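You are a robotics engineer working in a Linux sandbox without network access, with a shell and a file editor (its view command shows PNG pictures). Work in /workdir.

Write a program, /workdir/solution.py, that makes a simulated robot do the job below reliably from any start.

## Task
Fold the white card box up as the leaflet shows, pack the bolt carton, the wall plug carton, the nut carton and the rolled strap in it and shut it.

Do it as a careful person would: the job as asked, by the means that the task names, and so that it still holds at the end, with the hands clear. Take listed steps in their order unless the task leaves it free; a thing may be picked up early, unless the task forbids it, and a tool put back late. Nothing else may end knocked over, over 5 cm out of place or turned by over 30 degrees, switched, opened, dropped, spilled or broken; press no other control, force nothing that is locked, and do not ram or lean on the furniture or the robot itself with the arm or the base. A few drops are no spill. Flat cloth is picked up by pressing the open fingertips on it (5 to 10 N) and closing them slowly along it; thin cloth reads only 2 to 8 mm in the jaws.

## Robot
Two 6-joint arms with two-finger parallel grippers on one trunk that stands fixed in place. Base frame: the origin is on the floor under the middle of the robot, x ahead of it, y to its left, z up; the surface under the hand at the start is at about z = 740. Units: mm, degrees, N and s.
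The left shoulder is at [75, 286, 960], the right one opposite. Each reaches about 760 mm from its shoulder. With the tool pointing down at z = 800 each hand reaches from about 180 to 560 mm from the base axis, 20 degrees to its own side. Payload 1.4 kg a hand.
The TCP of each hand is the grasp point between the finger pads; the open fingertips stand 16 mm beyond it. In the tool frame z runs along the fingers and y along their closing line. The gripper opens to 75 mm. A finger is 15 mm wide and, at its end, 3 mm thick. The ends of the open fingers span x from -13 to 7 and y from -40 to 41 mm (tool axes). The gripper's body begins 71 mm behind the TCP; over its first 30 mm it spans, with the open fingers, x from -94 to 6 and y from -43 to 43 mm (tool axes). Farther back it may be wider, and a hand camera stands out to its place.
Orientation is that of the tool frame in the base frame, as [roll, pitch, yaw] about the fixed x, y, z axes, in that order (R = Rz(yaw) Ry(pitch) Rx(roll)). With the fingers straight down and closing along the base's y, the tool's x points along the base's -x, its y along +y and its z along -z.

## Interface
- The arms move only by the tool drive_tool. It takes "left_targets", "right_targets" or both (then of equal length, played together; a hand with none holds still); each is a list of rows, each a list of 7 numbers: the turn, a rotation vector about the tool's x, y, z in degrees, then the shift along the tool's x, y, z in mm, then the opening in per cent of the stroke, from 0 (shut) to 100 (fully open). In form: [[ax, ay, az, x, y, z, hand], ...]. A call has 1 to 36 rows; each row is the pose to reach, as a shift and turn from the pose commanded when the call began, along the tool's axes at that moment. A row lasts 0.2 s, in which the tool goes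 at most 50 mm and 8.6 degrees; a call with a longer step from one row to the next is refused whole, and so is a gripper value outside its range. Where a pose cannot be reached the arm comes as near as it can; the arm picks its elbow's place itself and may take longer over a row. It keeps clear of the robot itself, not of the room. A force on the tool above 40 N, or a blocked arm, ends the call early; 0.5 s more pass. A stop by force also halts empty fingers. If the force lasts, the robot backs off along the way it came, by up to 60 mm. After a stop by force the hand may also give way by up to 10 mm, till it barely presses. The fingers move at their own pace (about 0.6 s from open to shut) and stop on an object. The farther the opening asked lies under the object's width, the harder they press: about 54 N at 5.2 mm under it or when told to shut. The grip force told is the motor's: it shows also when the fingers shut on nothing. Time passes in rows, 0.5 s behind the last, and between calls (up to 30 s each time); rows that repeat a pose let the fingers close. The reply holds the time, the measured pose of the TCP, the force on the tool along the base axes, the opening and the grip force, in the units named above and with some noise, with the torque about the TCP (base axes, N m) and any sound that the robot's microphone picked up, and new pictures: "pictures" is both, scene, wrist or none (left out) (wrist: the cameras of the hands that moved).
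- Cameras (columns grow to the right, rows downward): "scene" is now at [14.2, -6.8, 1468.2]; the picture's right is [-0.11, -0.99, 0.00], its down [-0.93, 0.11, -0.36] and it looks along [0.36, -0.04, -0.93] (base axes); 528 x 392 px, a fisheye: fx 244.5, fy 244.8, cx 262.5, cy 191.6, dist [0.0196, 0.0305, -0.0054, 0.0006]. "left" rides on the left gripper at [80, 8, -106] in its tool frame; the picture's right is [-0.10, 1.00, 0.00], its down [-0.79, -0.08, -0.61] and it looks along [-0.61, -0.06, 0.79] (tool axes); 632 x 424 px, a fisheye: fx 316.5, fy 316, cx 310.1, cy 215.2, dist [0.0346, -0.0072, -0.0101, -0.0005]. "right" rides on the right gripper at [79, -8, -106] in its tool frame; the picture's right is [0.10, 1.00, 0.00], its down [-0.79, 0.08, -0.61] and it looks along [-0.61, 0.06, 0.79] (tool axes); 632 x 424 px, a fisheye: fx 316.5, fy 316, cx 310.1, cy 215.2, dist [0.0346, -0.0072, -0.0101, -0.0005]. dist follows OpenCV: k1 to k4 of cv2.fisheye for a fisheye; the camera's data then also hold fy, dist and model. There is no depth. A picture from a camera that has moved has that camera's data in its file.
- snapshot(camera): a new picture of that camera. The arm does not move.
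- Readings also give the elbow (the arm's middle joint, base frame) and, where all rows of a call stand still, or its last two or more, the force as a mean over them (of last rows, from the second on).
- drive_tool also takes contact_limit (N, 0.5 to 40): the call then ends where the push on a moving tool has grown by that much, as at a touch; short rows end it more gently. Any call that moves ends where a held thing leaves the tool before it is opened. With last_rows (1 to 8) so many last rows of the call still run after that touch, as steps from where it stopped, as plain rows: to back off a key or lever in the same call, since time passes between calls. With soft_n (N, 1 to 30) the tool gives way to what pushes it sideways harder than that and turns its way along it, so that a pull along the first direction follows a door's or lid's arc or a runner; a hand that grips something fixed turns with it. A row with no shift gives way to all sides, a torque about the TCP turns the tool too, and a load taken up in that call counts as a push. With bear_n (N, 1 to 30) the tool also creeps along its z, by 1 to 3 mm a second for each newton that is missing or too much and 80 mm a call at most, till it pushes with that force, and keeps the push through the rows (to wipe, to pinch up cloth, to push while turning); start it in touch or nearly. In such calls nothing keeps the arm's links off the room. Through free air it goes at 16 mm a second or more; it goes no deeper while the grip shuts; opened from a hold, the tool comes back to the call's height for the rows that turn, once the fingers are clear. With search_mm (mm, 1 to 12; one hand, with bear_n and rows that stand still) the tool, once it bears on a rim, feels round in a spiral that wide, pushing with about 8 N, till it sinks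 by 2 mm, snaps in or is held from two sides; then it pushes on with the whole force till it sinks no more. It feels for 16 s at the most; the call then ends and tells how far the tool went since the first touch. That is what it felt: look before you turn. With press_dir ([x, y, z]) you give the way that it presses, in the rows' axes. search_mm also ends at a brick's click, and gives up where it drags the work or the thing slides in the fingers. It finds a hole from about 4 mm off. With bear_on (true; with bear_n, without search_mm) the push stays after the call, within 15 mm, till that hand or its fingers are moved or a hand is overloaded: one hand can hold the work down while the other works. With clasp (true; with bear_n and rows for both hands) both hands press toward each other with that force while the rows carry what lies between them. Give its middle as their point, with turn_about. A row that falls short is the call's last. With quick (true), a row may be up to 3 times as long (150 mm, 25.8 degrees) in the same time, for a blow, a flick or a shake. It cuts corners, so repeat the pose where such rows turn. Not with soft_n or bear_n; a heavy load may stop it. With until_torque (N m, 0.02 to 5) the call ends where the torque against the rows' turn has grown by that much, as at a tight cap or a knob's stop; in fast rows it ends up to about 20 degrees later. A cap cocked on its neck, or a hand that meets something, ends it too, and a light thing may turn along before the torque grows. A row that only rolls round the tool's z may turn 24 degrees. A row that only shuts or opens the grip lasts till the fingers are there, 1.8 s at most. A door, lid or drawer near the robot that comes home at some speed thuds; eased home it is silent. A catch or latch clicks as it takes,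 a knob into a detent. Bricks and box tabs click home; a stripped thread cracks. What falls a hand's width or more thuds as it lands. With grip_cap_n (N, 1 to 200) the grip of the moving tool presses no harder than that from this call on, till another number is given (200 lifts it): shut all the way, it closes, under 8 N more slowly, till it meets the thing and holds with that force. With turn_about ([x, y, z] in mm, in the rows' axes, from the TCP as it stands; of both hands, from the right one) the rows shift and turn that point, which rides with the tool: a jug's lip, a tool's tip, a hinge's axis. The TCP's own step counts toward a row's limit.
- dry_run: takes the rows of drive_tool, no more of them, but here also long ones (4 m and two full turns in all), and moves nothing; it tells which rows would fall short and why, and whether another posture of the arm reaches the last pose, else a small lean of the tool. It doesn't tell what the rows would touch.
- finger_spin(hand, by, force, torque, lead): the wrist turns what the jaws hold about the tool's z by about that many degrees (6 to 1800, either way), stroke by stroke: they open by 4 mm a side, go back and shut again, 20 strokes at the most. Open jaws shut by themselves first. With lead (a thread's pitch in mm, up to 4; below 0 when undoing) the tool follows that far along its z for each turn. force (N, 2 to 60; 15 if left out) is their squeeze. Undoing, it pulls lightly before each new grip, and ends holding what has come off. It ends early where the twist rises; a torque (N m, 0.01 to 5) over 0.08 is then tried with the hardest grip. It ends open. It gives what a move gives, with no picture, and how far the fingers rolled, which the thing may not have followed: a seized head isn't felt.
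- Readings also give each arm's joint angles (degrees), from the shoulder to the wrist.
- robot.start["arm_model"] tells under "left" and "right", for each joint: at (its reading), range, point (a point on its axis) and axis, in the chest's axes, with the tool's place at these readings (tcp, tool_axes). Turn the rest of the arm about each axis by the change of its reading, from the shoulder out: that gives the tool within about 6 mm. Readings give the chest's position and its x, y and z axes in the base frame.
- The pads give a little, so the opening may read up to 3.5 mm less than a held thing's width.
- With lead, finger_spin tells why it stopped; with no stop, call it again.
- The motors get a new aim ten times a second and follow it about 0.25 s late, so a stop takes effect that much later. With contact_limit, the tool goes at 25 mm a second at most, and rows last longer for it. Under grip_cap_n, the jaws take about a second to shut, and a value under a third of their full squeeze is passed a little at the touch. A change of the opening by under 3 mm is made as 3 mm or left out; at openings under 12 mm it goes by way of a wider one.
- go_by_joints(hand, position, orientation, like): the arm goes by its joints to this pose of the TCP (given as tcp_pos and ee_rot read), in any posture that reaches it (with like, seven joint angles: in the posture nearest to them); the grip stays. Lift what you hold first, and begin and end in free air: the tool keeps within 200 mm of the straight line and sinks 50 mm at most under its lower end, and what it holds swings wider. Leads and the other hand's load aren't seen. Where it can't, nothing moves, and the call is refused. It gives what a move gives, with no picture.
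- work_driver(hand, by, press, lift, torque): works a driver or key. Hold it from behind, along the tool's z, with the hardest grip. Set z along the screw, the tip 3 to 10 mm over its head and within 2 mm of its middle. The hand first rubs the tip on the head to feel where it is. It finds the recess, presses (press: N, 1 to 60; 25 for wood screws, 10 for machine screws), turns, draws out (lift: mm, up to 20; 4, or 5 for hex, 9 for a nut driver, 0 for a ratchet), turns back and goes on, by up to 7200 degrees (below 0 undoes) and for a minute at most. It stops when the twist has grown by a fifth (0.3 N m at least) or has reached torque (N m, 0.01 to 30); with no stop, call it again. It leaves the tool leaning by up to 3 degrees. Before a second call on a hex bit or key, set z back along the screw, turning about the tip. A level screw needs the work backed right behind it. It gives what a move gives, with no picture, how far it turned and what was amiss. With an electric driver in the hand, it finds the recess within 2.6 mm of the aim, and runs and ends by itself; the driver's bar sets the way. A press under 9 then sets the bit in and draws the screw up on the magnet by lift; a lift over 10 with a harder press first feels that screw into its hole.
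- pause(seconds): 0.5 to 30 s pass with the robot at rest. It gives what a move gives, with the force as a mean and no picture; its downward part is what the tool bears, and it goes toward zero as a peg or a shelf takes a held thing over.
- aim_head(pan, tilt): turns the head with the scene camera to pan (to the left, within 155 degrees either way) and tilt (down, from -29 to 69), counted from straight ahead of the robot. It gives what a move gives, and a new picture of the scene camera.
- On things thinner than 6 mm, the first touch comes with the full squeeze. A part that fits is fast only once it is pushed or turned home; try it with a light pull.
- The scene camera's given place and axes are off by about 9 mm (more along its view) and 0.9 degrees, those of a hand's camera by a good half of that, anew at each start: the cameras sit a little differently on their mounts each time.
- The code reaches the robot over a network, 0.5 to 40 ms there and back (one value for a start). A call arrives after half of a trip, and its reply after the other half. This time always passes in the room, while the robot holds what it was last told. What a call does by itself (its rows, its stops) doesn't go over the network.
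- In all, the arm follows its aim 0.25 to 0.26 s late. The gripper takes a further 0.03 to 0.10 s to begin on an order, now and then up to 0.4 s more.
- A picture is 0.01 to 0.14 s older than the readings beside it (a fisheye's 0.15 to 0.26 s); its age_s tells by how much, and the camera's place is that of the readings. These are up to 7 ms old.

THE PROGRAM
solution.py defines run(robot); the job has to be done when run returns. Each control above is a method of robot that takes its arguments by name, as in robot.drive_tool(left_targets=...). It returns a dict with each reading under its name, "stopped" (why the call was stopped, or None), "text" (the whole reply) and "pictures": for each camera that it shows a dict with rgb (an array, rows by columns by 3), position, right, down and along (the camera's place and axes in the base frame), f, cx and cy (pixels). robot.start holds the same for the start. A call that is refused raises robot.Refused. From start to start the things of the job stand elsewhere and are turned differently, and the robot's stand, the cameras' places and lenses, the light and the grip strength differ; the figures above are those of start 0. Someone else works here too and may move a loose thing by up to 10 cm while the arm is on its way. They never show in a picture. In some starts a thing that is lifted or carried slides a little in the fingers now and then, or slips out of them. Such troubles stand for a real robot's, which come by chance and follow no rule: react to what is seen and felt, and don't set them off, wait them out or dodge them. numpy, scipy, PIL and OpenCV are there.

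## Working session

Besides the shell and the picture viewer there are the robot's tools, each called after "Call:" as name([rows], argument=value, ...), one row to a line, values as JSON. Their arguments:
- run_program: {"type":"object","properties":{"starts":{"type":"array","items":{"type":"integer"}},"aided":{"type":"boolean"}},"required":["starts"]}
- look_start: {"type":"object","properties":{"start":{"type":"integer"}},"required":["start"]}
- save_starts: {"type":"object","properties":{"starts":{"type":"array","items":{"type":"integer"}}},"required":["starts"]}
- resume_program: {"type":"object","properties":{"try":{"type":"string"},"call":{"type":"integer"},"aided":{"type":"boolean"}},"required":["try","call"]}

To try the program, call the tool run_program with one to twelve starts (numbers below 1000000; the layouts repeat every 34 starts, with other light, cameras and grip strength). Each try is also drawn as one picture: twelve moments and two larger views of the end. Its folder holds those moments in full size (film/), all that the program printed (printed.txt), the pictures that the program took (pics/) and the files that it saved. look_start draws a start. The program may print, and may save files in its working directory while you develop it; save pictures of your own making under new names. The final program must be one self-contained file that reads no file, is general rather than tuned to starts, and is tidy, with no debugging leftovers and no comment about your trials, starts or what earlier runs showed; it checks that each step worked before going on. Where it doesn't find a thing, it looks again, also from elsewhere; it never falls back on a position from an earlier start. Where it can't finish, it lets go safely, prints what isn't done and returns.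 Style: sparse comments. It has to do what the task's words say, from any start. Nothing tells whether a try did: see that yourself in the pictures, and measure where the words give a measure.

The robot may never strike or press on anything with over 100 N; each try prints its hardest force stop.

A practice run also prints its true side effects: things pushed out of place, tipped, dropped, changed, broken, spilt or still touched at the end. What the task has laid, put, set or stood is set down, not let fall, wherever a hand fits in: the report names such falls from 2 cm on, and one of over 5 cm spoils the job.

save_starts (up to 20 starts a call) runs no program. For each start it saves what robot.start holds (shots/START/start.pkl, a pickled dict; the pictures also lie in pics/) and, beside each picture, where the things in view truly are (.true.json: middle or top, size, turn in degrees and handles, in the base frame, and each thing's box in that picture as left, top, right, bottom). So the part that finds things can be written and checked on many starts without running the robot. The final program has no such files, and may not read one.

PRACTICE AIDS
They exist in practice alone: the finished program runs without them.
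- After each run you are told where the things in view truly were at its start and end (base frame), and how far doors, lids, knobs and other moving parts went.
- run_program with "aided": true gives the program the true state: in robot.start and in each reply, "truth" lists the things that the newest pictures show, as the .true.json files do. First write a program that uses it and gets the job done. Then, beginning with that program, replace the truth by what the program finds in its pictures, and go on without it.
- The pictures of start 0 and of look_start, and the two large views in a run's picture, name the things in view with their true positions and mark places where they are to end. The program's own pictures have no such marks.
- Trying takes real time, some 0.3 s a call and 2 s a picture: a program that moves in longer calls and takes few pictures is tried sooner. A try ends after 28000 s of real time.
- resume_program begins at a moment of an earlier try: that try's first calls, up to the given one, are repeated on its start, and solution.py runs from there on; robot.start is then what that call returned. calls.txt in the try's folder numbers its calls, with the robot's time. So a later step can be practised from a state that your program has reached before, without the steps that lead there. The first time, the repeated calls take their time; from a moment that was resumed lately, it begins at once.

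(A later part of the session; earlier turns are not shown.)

```bash
cd /workdir && cat src/e_job.py dev/hooks.py dev/mk.sh dev/fake.py
```

```text
PARKED = {'left': np.array([-45, 15, 100, 60, 90, 0.0]), 'right': np.array([45, 15, 100, 60, 90, 0.0])}


def between(q0, q1, step=7):
    return list(np.linspace(q0, q1, int(np.abs(q1 - q0).max() / step) + 2)[1:])


def solid(outline, height):
    return [np.vstack([outline, outline + height * UP])]


class Job:
    """The robot, and what it knows of the box and the bench."""

    def __init__(self, robot):
        self.robot, self.now = robot, dict(robot.start)
        self.belief = Belief()
        self.arms = self.left, self.right = Arm(self, 'left'), Arm(self, 'right')
        self.white, self.items, self.packed = {}, {}, set()
        self.edge = self.board = self.grasp = None
        self.clicks = self.stops = 0

    def call(self, control, **arguments):
        reply = dict(getattr(self.robot, control)(**arguments))
        self.clicks += str(reply.get('heard')).count('click')
        stops = int(re.match(r'\d+', str(reply.get('stops so far', self.stops)))[0])
        if stops > self.stops:
            self.stops, reply['stopped'] = stops, reply.get('stopped') or 'stopped by force'
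        self.now.update(reply)
        return reply

    def wait(self, seconds):
        self.call('pause', seconds=seconds)

    @property
    def frame(self):
        return self.belief.frame

    @property
    def angles(self):
        return self.belief.angles

    def at(self, p, R, point=TIP):
        """Tool pose from a place and axes in the box's frame."""
        return self.frame @ place(p, R, point)

    def along(self, v):
        return self.frame[:3, :3] @ v

    # Seeing

    def drift(self, arm, q):
        """The slack in an arm's joints is new after a long move."""
        keep = np.exp(-np.abs(q - arm.seen_at).max() / 30 - 0.05)
        self.belief.loosen(arm.h + ' slack', SLACK * np.sqrt(1 - keep ** 2), keep)
        arm.seen_at = q
        self.trim()

    def trim(self):
        for arm in self.arms:
            arm.set_zero(self.belief[arm.h + ' zero'] + self.belief[arm.h + ' slack'])

    def view(self, camera):
        arm = self.arms[HANDS.index(camera)] if camera in HANDS else None
        view = View(self.call('snapshot', camera=camera)['pictures'][camera], arm)
        if arm:
            self.drift(arm, arm.aimed)
        self.belief.aim_view(view)
        view.mask(np.vstack([a.beads() + [0, 0, 0, 4 * (a is not arm)] for a in self.arms]))
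        view.white = self.white.setdefault(camera, view.whitest())
        return view

    def search(self, belief, view, reach, yaws):
        """Sets the box where its outline matches the white in the picture."""
        shape = [apply(T, np.c_[PANELS[name][3], np.full(len(PANELS[name][3]), CARD)])
                 for name, T in unfold(turn(PIVOT, ACROSS, belief['tilt']), belief.angles).items()]
        _, T = view.find('card', shape, belief.footing[:3, 3], reach, 6, yaws, 24)
        belief.reset('box', [*T[:2, 3], yaw_of(T)], [9, 9, 2.5])

    def fit(self, prior, views, unknown):
        """Best fit over the ranges of the unknown angles: support, share of the edges seen, and the belief."""
        best = None
        for values in itertools.product(*[np.linspace(a, b, int((b - a) / 15) + 2) for a, b in unknown.values()]):
            belief = prior.copy()
            for name, value in zip(unknown, values):
                belief.reset(name, value, 6)
            trial = *belief.fit(views), belief
            best = trial if best is None or trial[0] > best[0] else best
        return best

    def look(self, *cameras, stray=1.0, unknown={}, loose={}):
        """Takes pictures and brings the belief up to date. `unknown` gives a range for each crease that may
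        lie anywhere in it, `loose` a spread for those that may have shifted a little."""
        views = [self.view(camera) for camera in cameras]
        self.belief.loosen('box', [stray, stray, stray / 2.5])
        for name, spread in loose.items():
            self.belief.loosen(name, spread)
        support, share, belief = self.fit(self.belief, views, unknown)
        if share < 0.5 and not any(arm.busy for arm in self.arms):
            if 'scene' not in cameras:
                views.append(self.view('scene'))
                support, share, belief = self.fit(self.belief, views, unknown)
            moved = self.belief.copy()
            for name in unknown:
                moved[name] = belief[name]
            self.search(moved, next(v for v in views if not v.arm), 150, moved['box'][2] + np.arange(-48, 49, 6))
            trial = self.fit(moved, views, unknown)
            if trial[0] > support + 5:
                support, share, belief = trial
        if share > 0.25 or unknown:
            self.belief = belief
        for view in views:
            self.belief.aim_view(view)
        self.trim()
        self.views, self.sure = views, share > 0.4

    def spot(self, name, view, at, reach):
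        """Looks for an item in a picture, and notes it if it is there."""
        outline, bench = ITEMS[name][0], self.belief['bench']
        yaws = np.arange(0, 180, 9) if len(outline) == 4 else [0]
        cell = 2 if view.arm else 3.5
        score, T = view.find(name, solid(outline, ITEM_HEIGHT), at, reach, cell, yaws, 9)
        if score < 0.5:
            return False
        around = apply(T, np.vstack([outline * k for k in (1.3, 1.5, 1.7)]))
        inside = outline_distance(PANELS['floor'][3], apply(inv(self.frame), T[None, :3, 3])[:, :2])[0] < 0
        z = bench + (CARD if inside else BOARD_HEIGHT * (view.share('board', around) > 0.3))
        if abs(z - T[2, 3]) > 1:
            score, T = view.find(name, solid(outline, ITEM_HEIGHT), [*T[:2, 3], z], 40, cell, yaws, 9)
        self.items[name] = T
        return True

    # Moving

    def blocks(self):
        """Outline and top of what stands on the bench, and of the leaflet behind it."""
        bench, found = self.belief['bench'], []
        if self.board is not None:
            outline = apply(self.board, BOARD)[:, :2]
            found += [(outline, bench + BOARD_HEIGHT),
                      (rectangle(600, 600)[:, :2] + [self.edge + 300, outline[:, 1].min() - 320], bench + 50),
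                      (rectangle(200, 900)[:, :2] + [self.edge + 505, 420], bench + 400)]
        return found + [(apply(T, ITEMS[name][0])[:, :2], T[2, 3] + ITEM_HEIGHT) for name, T in self.items.items()]

    def clearance(self, arm, q, opening, scene):
        balls, (poses, other, blocks) = arm_beads(arm.chain, q, opening), scene
        return np.array([min(card_gaps(balls, poses).values()), bead_gap(balls, other),
                         min((balls[:, 2] - balls[:, 3]).min() - self.belief['bench'], plate_gap(balls)), block_gap(balls, blocks)])

    def travel(self, arm, T, opening):
        """Takes a hand to a pose through free air, as low as is safe."""
        q1 = arm.solve(T)
        if q1 is None:
            raise Failed(f'the {arm.h} arm cannot reach {T[:3, 3].round()}')
        self.drift(arm, q1)
        q0, scene = arm.aimed, (unfold(self.frame, self.angles), arm.other.beads(), self.blocks())
        ends = np.minimum(self.clearance(arm, q0, arm.opening, scene), self.clearance(arm, q1, opening, scene))
        need, best = np.minimum(ends - 3, [14, 30, 10, 14]), None
        for height in (0, 45, 80, 120, 170, 230, 290):
            vias = [arm.chain.ik(pose(UP * max(0, self.belief['bench'] + height - apply(G, TIP)[2])) @ G, q)[0]
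                    for G, q in ((arm.goal, q0), (T, q1))]
            legs = between(q0, vias[0], 3), between(*vias), between(vias[1], q1, 3)
            gaps = [arm.opening] * len(legs[0]) + list(np.linspace(arm.opening, opening, len(legs[1]))) + [opening] * len(legs[2])
            way = sum(legs, [])
            short = min((self.clearance(arm, q, gap, scene) - need).min() for q, gap in zip(way, gaps))
            if best is None or short > best[0]:
                best = short, way, gaps
            if short >= 0:
                break
        arm.move([arm.chain.fk(q)[0] for q in best[1][:-1]] + [T], best[2], step=45, still=2)
        arm.anchor()

    def approach(self, arm, target, opening, *cameras, **sight):
        """Travels to the pose that target() gives and looks from there, again if that shifts the pose."""
        for _ in range(3):
            T = target()
            self.travel(arm, T, opening)
            self.look(arm.h, *cameras, **sight)
            if np.linalg.norm(target()[:3, 3] - T[:3, 3]) < 12:
                return

    def park(self, arm):
        self.travel(arm, arm.chain.fk(PARKED[arm.h])[0], 36)

    def back_off(self, arm):
        arm.resync()
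        if 1 < arm.gap < 60:
            arm.grip(arm.gap + 14)
        arm.move(pose(15 * UP) @ arm.goal @ pose([0, 0, -25]), still=1)

    def insist(self, what, arm, act, check, tries=4):
        """Acts until the check passes."""
        for attempt in range(tries):
            try:
                act(attempt)
            except Stopped:
                self.back_off(arm)
            if check():
                return
        raise Failed(what)


# ---- development hooks
import pickle, os, copy, time, traceback, sys
np.set_printoptions(suppress=True, linewidth=220, precision=1)
SHORT = {'left side': 'near side', 'right side': 'far side', 'left front ear': 'near front ear', 'right front ear': 'far front ear', 'left back ear': 'near back ear', 'right back ear': 'far back ear', 'front wall': 'wall', 'wall top': 'top', 'inner wall': 'inner', 'back wall': 'back', 'lid': 'lid', 'lid flap': 'flap', 'left lid wing': 'near wing', 'right lid wing': 'far wing'}
def abbr(k): return k if ' ' not in k else ''.join(w[0] for w in k.split())
class D: n = 0; log = []; out = None; truth = {}; box = None; things = {}; shown = {}; looks = []; marks = {}; fresh = set()
def note(*a):
    D.out.write(f'[{D.n}] ' + ' '.join(str(x) for x in a) + '\n'); D.out.flush()
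def where(skip=2):
    f, names = sys._getframe(skip), []
    while f and f.f_code.co_name not in ('run', 'dev_run'):
        if f.f_code.co_name not in ('<lambda>', 'insist', 'look', 'call', 'send', 'move', 'play', 'act') and not f.f_code.co_name.startswith('dev_'): names.append(f.f_code.co_name)
        f = f.f_back
    return '<'.join(names[:3])
def freeze(job):
    s = {k: v for k, v in job.__dict__.items() if k not in ('robot', 'arms', 'left', 'right', 'views', 'belief', 'now')}
    s['now'] = {k: v for k, v in job.now.items() if k not in ('pictures', 'truth')}
    return copy.deepcopy((s, job.belief.x, job.belief.P, [{k: v for k, v in a.__dict__.items() if k not in ('job', 'chain')} for a in job.arms], D.truth, D.box, D.things))
def thaw(state, robot):
    s, x, P, arms, D.truth, D.box, D.things = copy.deepcopy(state)
    class R: start = s['now']
    job = Job(R); job.robot = robot; job.__dict__.update(s); job.belief.x, job.belief.P = x, P
    for a, d in zip(job.arms, arms): a.__dict__.update(d)
    return job
_call, _look, _spot, _rows, _travel, _send = Job.call, Job.look, Job.spot, Arm.rows, Job.travel, Arm.send
def dev_call(job, control, **k):
    r = _call(job, control, **k); D.n += 1
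    for t in r.get('truth', []) if r.get('pictures') else []:
        if 'now' in t: D.truth[SHORT.get(t['name'][15:], t['name'])] = t['now']; D.fresh.add(SHORT.get(t['name'][15:]))
        elif t['name'] == 'white card box':
            G = pose(t['centre'], rz(t['yaw']) @ rx(t['tilt'])) @ pose([0, 0, -1.5]) @ inv(turn(PIVOT, ACROSS, t['tilt'])); D.box = np.array([*G[:2, 3], t['yaw'], t['tilt']])
        else: D.things[t['name']] = t
    for l in r['text'].split('\n'):
        if 'out of reach' in l or l.startswith(('heard', 'stopped')): note('  !!', where(), l[:150])
    if r.get('stopped') == 'stopped by force': note('  !!', where(), 'late stop', r.get('stops so far'))
    D.log.append(dict(n=D.n, name=control, at=where(), now={k: v for k, v in r.items() if k not in ('text',)}, cmd={a.h: a.cmd for a in job.arms}, want={a.h: a.goal for a in job.arms}, tool={a.h: a.tool for a in job.arms}, push={a.h: a.push for a in job.arms}, frame=job.frame, opening={a.h: a.opening for a in job.arms}))
    return r
def dev_look(job, *cams, **k):
    state, n0 = freeze(job), D.n; D.fresh = set(); t = time.time()
    _look(job, *cams, **k)
    D.looks.append(dict(n0=n0, n=D.n, state=state, cams=cams, args=k, after=freeze(job), at=where()))
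    report(job, ''.join(v.name[0] for v in job.views))
def report(job, cams):
    b = job.belief; q = b.judge(job.views, EDGE_ON['floor']); est = np.r_[b['box'], b['tilt']]; bits = []
    for name in NAMES[1:]:
        tr = D.truth.get(name) if name in D.fresh else None
        if abs(b[name] - D.shown.get(name, 0)) > 2.5 or tr is not None and abs(tr - b[name]) > 4:
            bits.append(f'{abbr(name)}={b[name]:.0f}' + (f'({tr:.0f})' + '*' * int(abs(tr - b[name]) > 6) if tr is not None else '')); D.shown[name] = b[name]
    note(where(3), cams, 'q %.0f %.2f' % q, est.round().astype(int), 'err', (est - D.box) if D.box is not None else '', *bits)
def dev_spot(job, name, view, at, reach):
    ok = _spot(job, name, view, at, reach); t = D.things.get(name); T = job.items.get(name)
    note(where(), 'spot', name, view.name, ok and T[:3, 3].round(), ok and t and ('err', T[:3, 3] + 11 * UP - t['centre'], round((yaw_of(T) - t['yaw'] + 90) % 180 - 90), 'tilt', t.get('tilt')))
    return ok
def dev_rows(arm, *a):
    rows = _rows(arm, *a); worst = np.full(5, 999.); other = arm.other.beads(); q = arm.readings; blocks = arm.job.blocks(); held = [b for n, b in zip([0] * (len(blocks) - len(arm.job.items)) + list(arm.job.items), blocks) if not n or 'carry' not in where() and 'pull' not in where()]
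    for G, gap in rows[::2] + rows[-1:]:
        q, _ = arm.chain.ik(G, q); balls = arm_beads(arm.chain, q + arm.zero, gap)
        worst = np.minimum(worst, [q[2], bead_gap(balls, other), min((q - arm.chain.lo).min(), (arm.chain.hi - q).min()), plate_gap(balls), block_gap(balls, held)])
    if (worst < [30, 15, 1, 4, 3]).any(): note('  LOW elbow/gap/limit/plate/block', where(), arm.h, worst, q)
    return rows
Job.call, Job.look, Job.spot, Arm.rows = dev_call, dev_look, dev_spot, dev_rows
def save():
    pickle.dump(D.marks, open('state.pkl', 'wb')); pickle.dump((D.log, D.looks), open('log.pkl', 'wb'))
def run(robot):
    D.out = open('notes.txt', 'w'); first = 0; D.n, D.log, D.looks, D.truth, D.box, D.things, D.shown, D.marks = 0, [], [], {}, None, {}, {}, {}
    names = [s.__name__ for s, _ in STEPS]
    if RESUME:
        D.marks = pickle.load(open(f'/workdir/runs/{RESUME[0]}/state.pkl', 'rb')); first = names.index(RESUME[1])
        D.n, state = D.marks[RESUME[1]]; job = thaw(state, robot); D.marks = {k: v for k, v in D.marks.items() if k in names[:first]}
    else: job = Job(robot)
    for step, _ in STEPS[first:]:
        D.marks[step.__name__] = D.n, freeze(job); note('==', step.__name__, 'clock', job.now['clock'])
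        if step.__name__ == UNTIL: break
        try: step(job)
        except Exception as e:
            note('FAILED', repr(e), '' if isinstance(e, Failed) else traceback.format_exc()); print('FAILED in', step.__name__, repr(e)); break
    else: print('all steps done'); note('DONE')
    save()
    if not UNTIL: withdraw(job)
#!/bin/sh
# mk.sh [until] [run step] : development build
cd /workdir; cat src/?_*.py dev/hooks.py > solution.py
echo "UNTIL = '$1'" >> solution.py
if [ -n "$2" ]; then r=$(basename runs/$2*); echo "RESUME = ('$r', '$3')" >> solution.py; python3 -c "
import pickle; print('resume', '$r', pickle.load(open('runs/$r/state.pkl','rb'))['$3'][0])"; else echo "RESUME = None" >> solution.py; fi
python3 -c "import solution"
"""Kinematic stand-in for the robot: fake.py layouts... ; checks reach and clearances offline."""
import sys,pickle,os,inspect,numpy as np
sys.path.insert(0,'/workdir')
import solution as S
from scipy.spatial.transform import Rotation as Rot
LY=pickle.load(open('/workdir/dev/layouts.pkl','rb'))
class Fake:
    class Refused(Exception): pass
    def __init__(s,n=0):
        s.start=pickle.load(open(f'/workdir/shots/{n}/start.pkl','rb')); s.r=dict(s.start); s.r['text']=''; s.r['pictures']={}; s.r['stopped']=None
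        s.ch={h:S.Chain(s.start,h) for h in S.HANDS}; s.q={h:s.ch[h].at for h in S.HANDS}; s.cmd={h:S.read_pose(s.r,h) for h in S.HANDS}
    def drive_tool(s,**k):
        for h in S.HANDS:
            rows=k.get(h+'_targets')
            if not rows: continue
            assert len(rows)<=36,len(rows)
            A=s.cmd[h]
            for w in rows:
                T=A@S.pose(w[3:6],S.rot(w[:3])); s.q[h],e=s.ch[h].ik(T,s.q[h])
            s.cmd[h]=T; s.r=dict(s.r); g=w[6]*.75; at=S.where()
            s.r[h+'_opening']=9 if 2<g<7 else g+6 if 'carry' in at and round(g) in (30,34,42) else g
            s.r[h+'_tcp_pos']=T[:3,3]; s.r[h+'_ee_rot']=Rot.from_matrix(T[:3,:3]).as_euler('xyz',degrees=True); s.r[h+'_joint angles']=np.insert(s.q[h],2,0)
        return s.r
    def __getattr__(s,n): return lambda **k:s.r
def after(name,effect):
    f=getattr(S,name)
    def dev_g(job,*a,**k):
        r=f(job,*a,**k); effect(job,*a); return r
    setattr(S,name,dev_g)
def put(job,**k):
    for n,v in k.items(): job.belief[n.replace('_',' ')]=v
after('lift_side',lambda j,a,s,*_: put(j,**{'near_side' if s<0 else 'far_side':24}))
after('bend_side',lambda j,a,s,*_: put(j,**{'near_side' if s<0 else 'far_side':84}))
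after('fold_ear',lambda j,a,s,t,side,ear: put(j,**{ear:88}))
after('lift_front',lambda j,*_: put(j,wall=15)); after('crease_top',lambda j,*_: put(j,top=55,wall=13))
after('press_tabs',lambda j,*_: setattr(j,'clicks',j.clicks+2))
after('fold_wing',lambda j,a,s,w,*_: put(j,**{w:85})); after('bend_flap',lambda j,*_: put(j,back=32,lid=25,flap=56)); after('close_lid',lambda j,*_: put(j,lid=90,flap=88))
S.Job.look=lambda *a,**k:None; S.Job.view=lambda *a:None; S.Belief.fit_fingers=lambda *a:None; S.Job.spot=lambda *a:True
S.Job.fit=lambda job,prior,views,unknown:(0 if unknown else 1,1,prior); S.take_stock=lambda job:None
def survey(job):
    t=LY[N]; b=t['white card box']; job.belief['box']=[*b['centre'][:2],b['yaw']]
    for a in job.arms: job.park(a)
    job.edge=t['edge'] or 210; job.board=S.pose([*t['fittings board']['centre'][:2],752],S.rz(t['fittings board']['yaw']))
    for k in S.ITEMS: job.items[k]=S.pose([*t[k]['centre'][:2],752],S.rz(t[k]['yaw']))
S.STEPS[0]=(survey,''); S.RESUME=None; S.UNTIL=''; S.save=lambda:None
if __name__=='__main__':
    for N in map(int,sys.argv[1:]):
        os.makedirs(f'/tmp/fk/{N}',exist_ok=True); os.chdir(f'/tmp/fk/{N}'); print('layout',N,LY[N]['edge'],end=': ')
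        S.run(Fake(N)); print(''.join(l for l in open('notes.txt') if '==' not in l and 'DONE' not in l),end='',flush=True)
```

```bash
cd /workdir && sed -n 1,380p src/f_steps.py
```

```text
# Getting ready

def find_edge(view, bench):
    """Where the bench's front edge lies: walking toward the robot, the wood ends there."""
    x, y = np.meshgrid(np.arange(560, 100, -4.0), np.arange(-450, 600, 10.0), indexing='ij')
    wood = (sample(view.likeness('wood'), view.project(np.stack([x, y, bench + 0 * x], -1)), 0) > 0).mean(1)
    gone = np.flatnonzero((wood < 0.3 * np.maximum.accumulate(wood)) & (x[:, 0] < 440))
    return x[gone[0], 0] + 18 if len(gone) else 400


def survey(job):
    """Finds the blank, the board with the fittings and the bench's edge."""
    for arm in job.arms:
        job.park(arm)
    for pan, tilt in ((0, 60), (25, 66), (-25, 66), (0, 45)):
        job.call('aim_head', pan=pan, tilt=tilt)
        job.wait(0.5)
        view, belief = job.view('scene'), job.belief.copy()
        belief['box'] = 430, 150, 0
        job.search(belief, view, 300, np.arange(-180, 180, 6))
        belief.loosen('box', [15, 15, 1])
        if belief.fit([view])[1] > 0.5:
            job.belief = belief
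            return take_stock(job)
    raise Failed('the flat box is nowhere to be seen')


def take_stock(job):
    view, bench = job.view('scene'), job.belief['bench']
    score, job.board = view.find('board', [BOARD], [480, -120, bench + BOARD_HEIGHT], 330, 6, np.arange(0, 180, 6), 18)
    if score < 0.25:
        raise Failed('the board with the fittings is nowhere to be seen')
    job.edge = find_edge(view, bench)
    for name in ITEMS:
        job.spot(name, view, job.board[:3, 3], 150)


def calibrate(job, arm, poses):
    """Looks at the blank from several sides, to learn the errors of the arm's readings and of its camera."""
    for p, lean, heading, camera in poses:
        T = job.at(p, aim(lean, heading, camera))
        if ease(arm, [T]) > 0:
            job.travel(arm, T, STROKE)
            job.belief.fit_fingers(job.view(arm.h))
            job.look(arm.h, stray=0.2)


def ease(arm, path):
    """Least margin that the arm has along a path."""
    q, worst = arm.solve(path[0]), 99
    for T in path:
        if q is None:
            return -99
        q, miss = arm.chain.ik(T, q)
        worst = min(worst, (q - arm.chain.lo).min(), (arm.chain.hi - q).min(), q[2] - 35, 99 - 99 * miss,
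                    plate_gap(arm_beads(arm.chain, q, 40)) - 6)
    return worst


def outward(job, arm, p):
    """Heading from the shoulder to a point, in the box's frame, and how far that is."""
    way = p[:2] - arm.chain.point[0, :2]
    return azimuth(way) - yaw_of(job.frame), np.linalg.norm(way)


def hold(job, arm, p, R, force, opening=0):
    """Presses the fingertips on the flat card."""
    job.approach(arm, lambda: job.at([*p, 20], R), opening)
    arm.move([job.at([*p, CARD], R)] * 3, force=np.outer([0.1, 0.5, 1], -force * UP), step=8)


def board_side(job):
    return apply(job.board, BOARD)[:, 1].max()


def drag_blank(job, within=10):
    """Slides the blank to where both arms can work on it."""
    left = job.left
    goal = pose([max(395, job.edge + 55), max(245, board_side(job) + 222), job.belief['bench']])

    def there():
        return np.linalg.norm(job.frame[:2, 3] - goal[:2, 3]) < within and abs(yaw_of(job.frame)) < 0.3 * within

    def drag(attempt):
        heading, far = outward(job, left, job.frame[:3, 3])
        hold(job, left, [0, 0], aim(np.interp(far, [400, 560], [0, 28]), heading / 2, 180 + heading / 2), 14, STROKE)
        T = goal @ inv(job.frame) @ left.goal
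        left.move([left.goal, T], force=5.6 * unit(T[:3, 3] - left.goal[:3, 3]) - 14 * UP, step=14, still=1)
        job.belief.reset('box', [*goal[:2, 3], 0], [9, 9, 4])
        left.move(T, force=-14 * UP)
        left.lift(90)

    def check():
        job.look('left', 'scene')
        return there()
    if not there():
        job.park(job.right)
        job.insist('the box could not be brought within reach', left, drag, check, 5)


def prepare(job):
    heading, _ = outward(job, job.left, job.frame[:3, 3])
    calibrate(job, job.left, [((-50, 40, 160), 10, heading, 180), ((-60, 40, 80), 10, heading, 120),
                              ((-40, 80, 80), 35, heading, 200), ((-40, 120, 90), 20, heading - 40, 250)])
    drag_blank(job)
    calibrate(job, job.left, [((100, 0, 70), 8, 180, 90), ((0, 30, 70), 35, -90, 180), ((-90, 0, 70), 8, 0, 90),
                              ((0, 170, 80), 45, -30, 240)])
    job.park(job.left)
    calibrate(job, job.right, [((-30, -170, 160), 20, 70, 180), ((-60, -130, 70), 40, 20, 180),
                               ((-60, -150, 70), 25, 55, 250), ((-30, -110, 80), 50, 75, 165),
                               ((-70, -150, 70), 16, 90, 180)])
    job.park(job.right)
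    job.look('scene', stray=0.2)
    take_stock(job)
    drag_blank(job, 14)


# The sides and their ears

def radial(s, angle):
    return np.array([s * np.cos(np.radians(angle)), 0, np.sin(np.radians(angle))])


def lower_tip(R):
    """The open fingertip that is nearer to the bench."""
    return np.array([0, -np.sign(R[2, 1]) * STROKE / 2, 16])


def catch(job, arm, edge, inward, R, push, attempt):
    """Sets a finger pad on the bench beside a flat panel. Gives the plan that presses it to the panel's edge and
    starts to rise, so that friction takes the edge along."""
    tip, depth = lower_tip(R), (-3.5, -5.5, -2, -7)[attempt % 4]
    beside = np.r_[(edge - 6 * inward)[:2], 0]
    job.approach(arm, lambda: job.at(beside + 16 * UP, R, tip), STROKE)
    arm.move(job.at(beside + depth * UP, R, tip), step=9, point=tip, still=1)
    heights = [depth, depth, *np.arange(depth, 1, 0.8), 2, 4, 6]
    return [(job.at([*edge[:2], z], R, tip), STROKE, min(1, 0.5 + 0.5 * i) * push * job.along(inward))
            for i, z in enumerate(heights)]


def lift_side(job, arm, s, hinge, R, attempt, push=12):
    out, tip = s * ACROSS, lower_tip(R)

    def at(angle, clear=0):
        return job.at(hinge + 53 * radial(s, angle) - 4 * UP + clear * out, R, tip)
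    plan = catch(job, arm, hinge + 53 * out, -out, R, push, attempt)
    plan += [(at(t), STROKE, job.along(push * (t - 85) / 75 * radial(s, t / 2) + 2 * radial(s, t + 90))) for t in range(14, 51, 6)]
    arm.play(plan, step=8, point=tip, still=2)
    arm.move([at(40, 3), at(28, 8), at(28, 16), pose(45 * UP) @ at(28, 16)], point=tip, still=2)


def bend_side(job, arm, s, hinge, R, start, most=150):
    """Pushes a raised side over, well past upright, since it springs back."""
    out = s * ACROSS
    low = min(16, 53 * np.sin(np.radians(start)))

    def opening(angle):
        return np.interp(angle, [70, 120], [STROKE, 25])

    def tip(angle):
        return np.array([0, np.sign(R[:, 1] @ out) * opening(angle) / 2, 16])

    def at(angle, shift=0):
        at_edge = 53 * radial(s, angle) - R[:, 2] * low / R[2, 2]
        on_face = 37 * radial(s, angle) + 1.5 * radial(s, angle - 90)
        return job.at(hinge + at_edge + np.clip((angle - 65) / 20, 0, 1) * (on_face - at_edge) + shift, R, tip(angle))

    def force(angle):
        return job.along(-3 * np.clip((80 - angle) / 55, 0, 1) * radial(s, angle / 2)
                         + np.interp(angle, [25, 50, 135, 150], [0, 3, 3, 6]) * radial(s, angle + 90))
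    job.travel(arm, at(start, 9 * out + (low + 8) * UP), opening(start))
    angles = np.r_[np.linspace(start, 136, int((136 - start) / 7) + 2), np.linspace(138, most, 7)]
    arm.play([(at(start, 9 * out), opening(start), np.zeros(3))] + [(at(t), opening(t), force(t)) for t in angles],
             step=9, point=tip(most), still=2)
    job.wait(5)
    arm.play([(at(t), opening(t), np.zeros(3)) for t in (120, 100, 80, 74)], step=35, still=1)
    arm.move(pose(60 * UP) @ arm.goal, still=2)


def fold_sides(job):
    left = job.left
    hold(job, job.right, [-5, -57], aim(54, 77, 170), 22)
    for s, name in ((-1, 'near side'), (1, 'far side')):
        R, hinge = aim(8, 90 + 90 * s, 90), np.array([s * 101.5, 5 + 5 * s, CARD / 2])

        def act(attempt):
            if job.angles[name] < 14:
                lift_side(job, left, s, hinge, R, attempt)
            else:
                bend_side(job, left, s, hinge, R, job.angles[name], 150 + attempt)

        def check():
            job.look('left', unknown={name: (0, 90)})
            return job.angles[name] > 76
        job.insist(f'the {name} is not folded up', left, act, check, 8)
    job.travel(left, job.at([100, 90, 110], aim(0, 0, 120)), 36)
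    job.right.lift(20)


def fold_ear(job, arm, s, t, side, ear, most=152):
    x, z = s * t * ALONG, -s * ACROSS
    grasp = place([s * 134, t * (106 if s < 0 else 118), CARD / 2], np.array([x, np.cross(z, x), z]).T)

    def at(angle, back=0, upright=None):
        angles = {side: upright or (job.angles[side] + 87) / 2, ear: angle}
        return unfold(job.frame, angles)[ear] @ grasp @ pose([0, 0, -back])
    job.approach(arm, lambda: at(job.angles[ear], 32), 36, loose={side: 2, ear: 2})
    start = job.angles[ear]
    arm.move(at(start), still=1)
    arm.grip(0)
    arm.move([pose(-1.5 * UP) @ at(a, 0, 86) for a in np.linspace(start, most, 29)], still=2)
    job.wait(4)
    arm.move([at(a) for a in np.linspace(most, 88, 10)])
    arm.grip(30)
    arm.move(at(88, 45), still=2)


def fold_ears(job):
    left = job.left
    hold(job, job.right, [10, -174], aim(48, 75, 165), 22)
    for s, end in ((1, 'far'), (-1, 'near')):
        for t, which in ((1, 'back'), (-1, 'front')):
            side, ear = f'{end} side', f'{end} {which} ear'

            def check():
                job.look('left', unknown={ear: (0, 90)}, loose={side: 3})
                return job.angles[ear] > 78
            job.insist(f'the {ear} is not folded in', left, lambda _: fold_ear(job, left, s, t, side, ear), check)
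    job.right.lift(20)


# The double front wall

FRONT = -15  # where along the wall the right hand works


def on_front(wall, top, inner, r, panel='inner'):
    """Point on the outer face of the wall or the inner wall, r from that panel's crease."""
    return apply(unfold(np.eye(4), dict(wall=wall, top=top, inner=inner))[panel], PANELS[panel][1] * [0, 1, 0] - r * ALONG)


def lift_front(job, arm, attempt, push=10, rise=77):
    R = aim(16, 90, 180)
    tip = lower_tip(R)

    def at(height, clear=0):
        return job.at([-20, -187.5 + 1.25 * (111 - np.sqrt(111 ** 2 - height ** 2)) - clear, height], R, tip)
    plan = catch(job, arm, np.array([-20, -187.5, 0]), ALONG, R, push, attempt)
    plan += [(at(h), STROKE, job.along([0, push * (1 - 0.6 * h / rise), 1.5 * h / rise])) for h in range(14, rise + 1, 7)]
    arm.play(plan, step=9, point=tip, still=5)
    arm.move([at(0.7 * rise, 8), at(0.5 * rise, 25), at(0.6 * rise, 30)], point=tip, still=2)


def crease_top(job, arm, pin):
    """Bends the inner wall up while the other hand pins the outer wall."""
    plan = []
    for angle in np.linspace(28, 104, 12):
        lean = np.interp(angle, [30, 70], [46, 52])
        p = on_front(0, angle - 8, 8, 51) + 12 * rx(-max(angle, 104 - lean)) @ ALONG + FRONT * ACROSS
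        force = np.interp(angle, [28, 53], [1, 3.5]) * rx(-angle) @ UP + ALONG
        plan.append((job.at(p, rx(lean) @ aim(0, 0, 180), [0, 3, 16]), 0, job.along(force)))
    under = plan[0][0]
    job.travel(arm, pose(job.along([0, -25, 12])) @ under, 0)
    arm.move([pose(job.along([0, -12, 0])) @ under, under], step=14, still=1)
    R = aim(35, -90, 180)
    pin.lift(20)
    pin.move([job.at([-22, -40, 35], R), job.at([-22, -105, 28], R)])
    pin.move([job.at([-22, -107, CARD], R)] * 3, force=np.outer([0.1, 0.5, 1], -18 * UP), step=6)
    try:
        arm.play(plan, still=1)
        job.wait(3)
        arm.play([(T, 0, np.zeros(3)) for T, _, _ in plan[:0:-2]])
        arm.move(pose(job.along([0, -35, 15])) @ arm.goal)
    finally:
        pin.move([pin.goal, job.at([-22, -100, 25], R), job.at([-20, -40, 35], R)])


def roll_plan(job, wall, top, inner):
    """Closed fingers raise the wall; then they open, one bears on the wall and the other curls the inner wall over."""
    plan = []

    def add(p, lean, gap, corner, push, down):
        R = rx(lean) @ aim(42 * np.clip((52 - lean) / 35, 0, 1) * (gap > 0), 0, 180)
        tip = [5 * np.clip((52 - lean) / 10, 0, 1) * (gap > 0), gap / 2 + corner, 16]
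        plan.append((job.at(p + FRONT * ACROSS, R, tip), gap, job.along([0, push, -down])))
    for angle in np.linspace(wall, 86, 11):
        lean, force = np.interp(angle, [30, 70], [48, 52]), np.interp(angle, [wall, max(wall + 9, 45)], [1, 3.5])
        p, down = on_front(angle, 0, 0, 52.9, 'wall'), rx(-max(angle, 104 - lean)) @ ALONG
        p = p + down * min(9, (p[2] - 2.5) / -down[2], 3 + (angle - wall) / 7 + wall / 3)
        add(p, lean, 0, 3, force * np.sin(np.radians(angle)) + 2, -force * np.cos(np.radians(angle)) * (angle > wall))
    add(on_front(85, 0, 0, 52, 'wall'), 52, 8, 3, 2, 0)
    # wall, top, inner, place on the inner wall, push, press
    keys = np.array([(84, top, inner, -4, 2, 0), (82, top + 9, inner + 3, 14, 2, 1), (82, top + 16, inner + 6, 32, 2, 2),
                     (82, 85, max(16, inner + 8), 35, 2, 3), (86, 88, max(46, inner + 12), 36, 2, 4),
                     (90, 82, 78, 37, 2, 3), (90, 88, 92, 37, 1, 1)], float)
    for j, (a, b) in enumerate(zip(keys, keys[1:])):
        n = int(max(np.abs(b - a)[:3].max(), (b - a)[:3].sum(), (b - a)[3] * 1.3) / 7) + 1
        for t in np.arange(j > 0, n + 1) / n:
            wall, top, inner, r, push, down = a + t * (b - a)
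            p, behind = on_front(wall, top, inner, r), on_front(wall, 0, 0, 42, 'wall')
            lean = np.clip(np.degrees(np.arctan2(*(p - behind)[:0:-1])), 2, 52)
            corner = np.interp(wall + top + inner + lean, [170, 190], [3, 0])
            gap = (p - (behind if lean > 2.1 else on_front(wall, 0, 0, 52.9, 'wall'))) @ rx(lean) @ ALONG - corner
            add(p, lean, gap, corner, push, down)
    return plan


def roll_front(job, arm):
    plan = roll_plan(job, *(max(job.angles[name], 0) for name in ('wall', 'top', 'inner')))
    job.travel(arm, pose(job.along([0, -40, 12])) @ plan[0][0], 0)
    arm.move(pose(job.along([0, -12, 0])) @ plan[0][0])
    arm.play(plan, still=1)
    # The tabs scrape on the floor; lifting the pinched wall lets them slide to their slots.
    for rise in (3, 6, 9, 12):
        arm.move(pose(rise * UP) @ plan[-1][0], 6, still=2)
        if arm.gap < 12:
            break
    arm.move(pose(3 * UP) @ plan[-1][0], still=1)
    arm.grip(13)
    arm.grip(30)
    arm.move(arm.goal @ pose([0, 0, -75]), still=2)


def press_tabs(job, arm, attempt):
    R = aim(0, 0, 90)
    job.approach(arm, lambda: job.at([0, -73, 80], R), STROKE, loose={'wall': 2, 'top': 8, 'inner': 8})
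    for force in (2, 8, 14, 22 + 3 * attempt):
        arm.move([job.at([0, -73, 57], R)] * 2, force=-force * UP, step=8, still=3)
    arm.lift(50)


def fold_front(job):
    left, right = job.arms
    ears = {'near front ear': 4, 'far front ear': 4, 'near side': 3, 'far side': 3}

    def pin_floor():
        if not left.busy:
            hold(job, left, [-15, 22], aim(22, -90, 180), 20)

    def start(attempt):
        pin_floor()
        if job.angles['wall'] < 9 and job.angles['top'] < 30:
            lift_front(job, right, attempt)
        else:
            crease_top(job, right, left)

    def started():
        job.look('right', unknown={'wall': (0, 28), 'top': (0, 60)}, loose={'inner': 2})
        return job.angles['top'] > 35

    def roll(attempt):
        pin_floor()
        roll_front(job, right)

    def rolled():
        job.belief.reset('wall', 89, 3)
        job.belief.reset('top', 75, 9)
        job.belief.reset('inner', 103, 9)
        job.travel(right, job.at([-40, -130, 130], aim(25, 70, 190)), 60)
        views = [job.view('right')]
        for name, spread in ears.items():
            job.belief.loosen(name, spread)
        sprung = job.fit(job.belief, views, {'wall': (15, 60), 'top': (45, 65), 'inner': (0, 60)})
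        job.belief = max(job.fit(job.belief, views, {}), sprung, key=lambda trial: trial[0])[2]
        job.trim()
        return job.angles['top'] + job.angles['inner'] > 160

    def locked():
        job.belief.reset('top', 86, 6)
        job.belief.reset('inner', 93, 6)
        job.look('left', stray=2, loose={'wall': 2})
        return job.clicks >= clicks + 2
    job.travel(right, job.at([-20, -200, 70], aim(16, 90, 180)), STROKE)
    job.insist('the front wall is not folded up', right, start, started, 8)
    clicks = job.clicks
    job.insist('the inner wall is not rolled over', right, roll, rolled)
    job.park(right)
    left.lift(20)
```

```bash
cd /workdir && sed -n 380,730p src/f_steps.py
```

```text
    left.lift(20)
    job.insist('the tabs have not clicked home', left, lambda attempt: press_tabs(job, left, attempt), locked, 3)


# Back wall and lid

def take_wall(job, arm, u, lean):
    """Grips the front wall, to steer the box by it."""
    grasp = place([u, -73.3, 27], aim(lean, 0, 180))
    for _ in range(3):
        job.approach(arm, lambda: job.frame @ pose(48 * UP) @ grasp, 32, stray=2)
        arm.move(job.frame @ grasp, still=1)
        arm.grip(3)
        if 6 < arm.gap < 14:
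            job.grasp = grasp
            return
        arm.grip(32)
        arm.lift(50)
    raise Failed('the front wall could not be gripped')


def steer(job, arm, x=None, y=None, yaw=None, tilt=0):
    """Slides the gripped box over the bench, or tips it forward."""
    was = np.r_[job.belief['box'], job.belief['tilt']]
    goal = np.array([*(was[:3] if x is None else (x, y, yaw)), tilt])
    path = [pose([s[0], s[1], job.belief['bench']], rz(s[2])) @ turn(PIVOT, ACROSS, s[3]) @ job.grasp
            for s in np.linspace(was, goal, 6 if x is None else 14)]
    job.belief.reset('box', goal[:3], [3, 3, 1.5] if x is None else [6, 6, 3])
    job.belief.reset('tilt', tilt, 2 if tilt else 0.5)
    arm.move(path, force=-(1 if tilt else 2.5) * UP, still=2)


def let_go(job, arm):
    arm.grip(26)
    arm.lift(60)
    job.belief.reset('tilt', 0, 0.05)


def raise_back(job, arm, holder):
    """Tips the box so that the lid comes off the bench, reaches under it and sweeps it upright."""
    footing = job.belief.footing

    def at(back, lid):
        both = back + lid
        heading = np.interp(both, [40, 130], [-30, -88])
        R = footing[:3, :3] @ aim(np.interp(both, [40, 130], [56, 48]), heading, heading + 270)
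        point = [np.interp(both, [60, 130], [-10, 15]), np.interp(both, [50, 70, 120], [292, 270, 220]), 0]
        return touching(unfold(footing, dict(back=back, lid=lid, flap=2)), 'flap' if both < 70 else 'lid', point, R)
    start = max(20, job.angles['back'] - 8)
    if job.angles['back'] < 28:
        steer(job, holder, tilt=20)
    job.travel(arm, pose(footing[:3, :3] @ [-15, 55, 0]) @ at(start, 6), 0)
    arm.move(at(start, 6), still=1)
    steer(job, holder)
    arm.move([at(angle, 8) for angle in np.linspace(start, 89, 12)], step=20, still=2)
    job.wait(4)
    arm.move([at(*angles) for angles in ((75, 6), (65, 4), (55, 2), (44, 0), (33, 0))], still=1)
    job.belief.reset('back', 40, 5)
    arm.move(pose(footing[:3, :3] @ [-10, 50, 0]) @ arm.goal, still=2)


def fold_back(job):
    left, right = job.arms
    take_wall(job, left, 0, 0)
    steer(job, left, max(420, job.edge + 65), 190, 0)
    let_go(job, left)
    job.look('left', stray=3)
    job.travel(left, pose([330, 430, 900], aim(30, -40, 220)), 0)
    take_wall(job, right, -55, 40)

    def check():
        job.look('scene', 'left', 'right', stray=3, unknown={'back': (0, 45)}, loose={'lid': 2, 'flap': 2})
        return job.angles['back'] > 33
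    job.insist('the back wall is not folded up', left, lambda _: raise_back(job, left, right), check, 3)
    job.park(left)


def fold_wing(job, arm, s, wing, most=148):
    z = rz(-10 * s) @ -ALONG
    y = -s * unit(np.cross(z, ACROSS))
    grasp = place([s * 131, 232, CARD / 2], np.array([np.cross(y, z), y, z]).T)

    def at(angle, back=0):
        return unfold(job.frame, {**job.angles, wing: angle})[wing] @ grasp @ pose([0, 0, -back])
    job.approach(arm, lambda: at(job.angles[wing], 48), 60, loose={'back': 2, 'lid': 2, wing: 2})
    start = job.angles[wing]
    arm.move(at(start), still=1)
    arm.grip(0)
    arm.move([at(a) for a in np.linspace(start, most, 29)], still=2)
    job.wait(4)
    arm.move([at(a) for a in np.linspace(most, 88, 10)])
    arm.grip(30)
    arm.move(at(88, 55), still=2)


def fold_wings(job):
    left, right = job.arms
    steer(job, right, 400, 215, 60)
    steer(job, right, tilt=20)
    job.look('scene', 'right', loose={'back': 3, 'lid': 2})
    for s, wing in ((-1, 'near wing'), (1, 'far wing')):
        def check():
            job.look('left', 'scene', unknown={wing: (0, 90)}, loose={'back': 2, 'lid': 2, 'tilt': 1})
            return job.angles[wing] > 79
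        job.insist(f'the {wing} is not folded in', left, lambda n: fold_wing(job, left, s, wing, 148 + 3 * n), check)
    job.park(left)
    steer(job, right)


def bend_flap(job, arm):
    """Pinches the flap, and with it creases first the lid and then the flap itself."""
    z, names = rz(22) @ -ALONG, ('back', 'lid', 'flap')
    grasp = place([-10, 293, CARD / 2], np.array([np.cross(-UP, z), -UP, z]).T)

    def at(angles, back=0):
        return unfold(job.frame, dict(zip(names, angles)))['flap'] @ grasp @ pose([0, 0, -back])
    job.approach(arm, lambda: at([job.angles[n] for n in names], 42), 50, loose={'back': 2, 'lid': 2, 'flap': 2})
    now = [job.angles[n] for n in names]
    arm.move(at(now), still=1)
    arm.grip(0)
    for angles, seconds in (((32, 64, 10), 3), ((28, 24, 50), 0), ((25, 20, 105), 3), ((30, 26, 59), 0)):
        arm.move([at(between_them) for between_them in np.linspace(now, angles, 16)], still=1)
        now = angles
        if seconds:
            job.wait(seconds)
    arm.grip(30)
    arm.move(at(now, 50), still=2)


def fold_flap(job):
    left, right = job.arms
    steer(job, right, 425, 210, 28)
    job.look('scene', 'right', loose={'back': 3, 'lid': 2})

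    def check():
        job.look('left', 'scene', unknown={'lid': (0, 28), 'flap': (0, 59)}, loose={'back': 6})
        return job.angles['flap'] > 45
    job.insist('the flap is not folded in', left, lambda _: bend_flap(job, left), check, 3)
    job.park(left)


# Packing

def clear_of_board(job, x, y, yaw):
    """The first place from y on where the box stands clear of the board."""
    while block_gap(np.c_[apply(pose([x, y, 0], rz(yaw)), np.vstack([rectangle(206, w) for w in range(0, 161, 20)]
                                                                 + [rectangle(w, 160) for w in range(0, 206, 20)])),
                          np.zeros(80)], [(apply(job.board, BOARD)[:, :2], 0)]) < 22:
        y += 5
    return x, y, yaw


def search_item(job, name):
    """Looks for an item from the head, first with the arm where it is, then with the arm out of the way."""
    for reach in (160, 420):
        at = job.items.get(name, job.board)[:3, 3]
        if job.spot(name, job.view('scene'), at, reach):
            return
        job.park(job.right)
    for lean, heading in ((10, 20), (25, 45), (30, 0)):
        job.travel(job.right, place([350, -120, 930], aim(lean, heading, 180 + heading)), STROKE)
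        if job.spot(name, job.view('right'), at, 300):
            return
    raise Failed(f'the {name} is nowhere to be seen')


def grasp_options(job, name, grasp):
    """The margin and the pose of the easiest way to take an item."""
    turns = (0, 180) if len(ITEMS[name][0]) == 4 else range(0, 360, 30)
    poses = [job.items[name] @ pose(R=rz(angle)) @ grasp for angle in turns]
    return max(((ease(job.right, [pose(70 * UP) @ T, T]), T) for T in poses), key=lambda option: option[0])


def hover(job, name, target, opening):
    """Brings the right hand over an item and makes sure of where that lies."""
    for _ in range(4):
        T = target()
        job.travel(job.right, T, opening)
        if not job.spot(name, job.view('right'), job.items[name][:3, 3], 130):
            search_item(job, name)
        elif np.linalg.norm(target()[:3, 3] - T[:3, 3]) < 15:
            return
    raise Failed(f'the {name} does not keep still')


def pull(job, name):
    """Draws an item that lies too far out toward the robot, by a fingertip on its top."""
    arm = job.right
    shoulder = arm.chain.point[0, :2]

    def on_top():
        p = job.items[name][:3, 3]
        lean, heading = np.interp(np.linalg.norm(p[:2] - shoulder), [500, 690], [20, 46]), azimuth(p[:2] - shoulder)
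        return place(p + ITEM_HEIGHT * UP, aim(lean, heading, heading + 180), [7, 0, 16])
    hover(job, name, lambda: pose(35 * UP) @ on_top(), 24)
    p = job.items[name][:3, 3]
    spots = apply(job.board, [(u, v, 0) for u in (-45, 0, 45) for v in range(-100, 101, 20)])
    cost = np.maximum(np.linalg.norm(spots[:, :2] - shoulder, axis=1), 450) + 0.3 * np.linalg.norm(spots - p, axis=1)
    way, T = (spots[cost.argmin()] - p) * [1, 1, 0], on_top()
    arm.move([T] * 3, force=np.outer([0.1, 0.5, 1], -8 * UP), step=8)
    job.items[name] = pose(way) @ job.items[name]
    arm.move([T, pose(way) @ T], force=4 * unit(way + 1e-6) - 8 * UP, step=14, still=1)
    arm.move(arm.goal, force=-6 * UP)
    arm.lift(60)
    arm.grip(STROKE)
    if not job.spot(name, job.view('right'), job.items[name][:3, 3], 130):
        search_item(job, name)


def carry(job, name):
    arm, (_, width, slot) = job.right, ITEMS[name]

    def set_down(grasp):
        return job.frame @ pose([*slot, CARD]) @ grasp
    for lean in range(8, 46, 4):
        grasp = place([3, 0, 8], aim(lean, 0, 180))
        if ease(arm, [pose(80 * UP) @ set_down(grasp), set_down(grasp)]) > 10:
            break
    if grasp_options(job, name, grasp)[0] < 6:
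        return pull(job, name)
    hover(job, name, lambda: pose(55 * UP) @ grasp_options(job, name, grasp)[1], min(STROKE, width + 34))
    T = grasp_options(job, name, grasp)[1]
    arm.move([pose(30 * UP) @ T, T], step=15, still=2)
    arm.grip(width - 6)
    if abs(arm.gap - width) > 5:
        arm.grip(STROKE)
        return arm.lift(70)
    over = pose(80 * UP) @ set_down(grasp)
    arm.move(pose((over[2, 3] - T[2, 3]) * UP) @ T, step=15, carrying=True)
    path = [arm.chain.fk(q)[0] for q in between(arm.aimed, arm.solve(over), 4)]
    for G in path:
        G[2, 3] = over[2, 3]
    arm.move(path, still=2, carrying=True)
    job.items[name] = arm.goal @ inv(grasp)
    job.look('right', stray=2)
    arm.move([pose(60 * UP) @ set_down(grasp), set_down(grasp)], step=15, still=2, force=[0 * UP, -UP], carrying=True)
    job.items[name] = job.frame @ pose([*slot, CARD])
    arm.grip(width + 9)
    arm.lift(85)


def is_packed(job, name):
    """Whether the item lies on the box's floor, by what was last seen of it."""
    p = np.abs(apply(inv(job.frame) @ job.items[name], ITEMS[name][0])).max(0)
    return p[0] < 102 and p[1] < 76


def pack(job):
    arm = job.right
    steer(job, arm, *clear_of_board(job, max(360, job.edge + 80), 90, 37))
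    let_go(job, arm)
    job.look('right', 'scene', stray=3, loose={'back': 2, 'lid': 2})
    for name in ITEMS:
        search_item(job, name)
    for name in sorted(ITEMS, key=lambda n: np.linalg.norm(job.items[n][:2, 3] - arm.chain.point[0, :2])):
        def check():
            if not job.spot(name, job.view('right'), job.items[name][:3, 3], 130):
                search_item(job, name)
            return is_packed(job, name)
        job.insist(f'the {name} is not in the box', arm, lambda _: carry(job, name), check, 8)


# Shutting

def close_lid(job):
    """The left hand brings the lid down while the right one first backs the box, then tucks the flap in."""
    left, right = job.arms
    frame, opening = job.frame, 62
    R, v, tip = frame[:3, :3], frame[:3, 1], np.array([0, -opening / 2, 16])

    def behind(back, lid, r):
        poses = unfold(job.frame, dict(back=back, lid=lid, flap=56))
        push = 110 / (r + 50 * (back < 88)) * (poses['lid'][:3, 2] - 0.4 * poses['lid'][:3, 1])
        return touching(poses, 'lid', [0, 129.9 + r, 0], R @ aim(52, -90, 180), opening, tip), opening, push

    def on_flap(lid, flap, force):
        T = touching(unfold(job.frame, dict(back=90, lid=lid, flap=flap)), 'flap', [0, 301, 0], R @ aim(46, 60, 150))
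        return T, 0, force * unit(apply(job.frame, [0, 76.6, 55]) - apply(T, TIP))
    stop = job.at([0, -79, 36], aim(56, 60, 150))
    job.travel(right, pose(-20 * v) @ stop, 0)
    right.move(stop, force=1.5 * v, step=10, still=1)
    back, lid = job.angles['back'], job.angles['lid']
    low = max(58, lid + 3)
    plan = [behind(*state) for state in np.r_[np.linspace((back, lid, 70), (90, min(lid + 10, low), 52), 14),
                                              np.linspace((90, min(lid + 13, low), 51), (90, low, 43), 8)]]
    job.travel(left, pose(30 * v) @ plan[0][0], opening)
    left.play(plan[:7], point=tip)
    right.move(stop, force=3.5 * v)
    left.play(plan[7:], point=tip, still=2)
    right.move([stop, pose(-45 * v) @ stop, pose(-45 * v + 85 * UP) @ stop], step=15, still=2)
    job.belief.reset('back', 89, 2)
    job.belief.reset('lid', low, 5)
    job.look('right', 'scene', stray=3, loose={'flap': 3})
    lid, flap = job.angles['lid'], job.angles['flap']
    plan = [on_flap(*state) for state in ((lid, flap, 0), (lid, flap + 6, 3), (lid, flap + 16, 5), (lid, 85, 7), (lid, 98, 7),
                                          (max(lid, 63), 112, 7), (max(lid, 67), 112, 7), (71, 110, 7), (75, 108, 7))]
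    right.move(plan[0][0] @ pose([0, 0, -20]))
    right.play(plan, still=1)
    left.move(pose(-9 * UP) @ left.goal, force=left.push - 2 * UP, point=tip, still=1)
    right.move([right.goal, pose(-25 * v + 8 * UP) @ right.goal], step=8, still=1)
    path = [touching(unfold(job.frame, dict(back=90, lid=lid)), 'lid', [0, 250, 0], R @ aim(36, 60, 150))
            for lid in (66, 76, 83, 89, 89)]
    right.move([pose(55 * UP) @ right.goal] + path, force=np.outer([0, 0, 2, 4, 4, 5], -UP), step=14, still=2)
    left.move([left.goal, left.goal @ pose([0, 0, -60])], point=tip)
    right.lift(90)


def shut(job):
    left, right = job.arms
    take_wall(job, right, -45, 36)
    steer(job, right, *clear_of_board(job, max(410, job.edge + 65), 140, 15))
    let_go(job, right)
    job.look('right', 'scene', stray=3, loose={'back': 3, 'lid': 3, 'flap': 3})

    def check():
        job.belief.reset('back', 88, 3)
        job.look('right', 'scene', stray=3, unknown={'lid': (60, 90), 'flap': (58, 88)})
        return job.angles['lid'] > 85
    job.insist('the lid is not shut', right, lambda _: close_lid(job), check, 3)


STEPS = [(survey, 'finding the things'), (prepare, 'laying the blank ready'), (fold_sides, 'the sides'),
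         (fold_ears, 'the ears'), (fold_front, 'the front wall'), (fold_back, 'the back wall'),
         (fold_wings, "the lid's wings"), (fold_flap, "the lid's flap"), (pack, 'packing'), (shut, 'shutting the lid')]


def withdraw(job):
    """Lets go of everything and takes both hands away."""
    for arm in job.arms:
        try:
            if arm.busy:
                job.back_off(arm)
            job.park(arm)
        except (Failed, job.robot.Refused) as trouble:
            print(f'The {arm.h} arm stays where it is: {trouble}.')


def run(robot):
    job = Job(robot)
    for k, (step, _) in enumerate(STEPS):
        try:
            step(job)
        except (Failed, robot.Refused) as trouble:
            print(f'Stopped: {trouble}. Not done: ' + ', '.join(what for _, what in STEPS[k:]) + '.')
            break
    withdraw(job)
```

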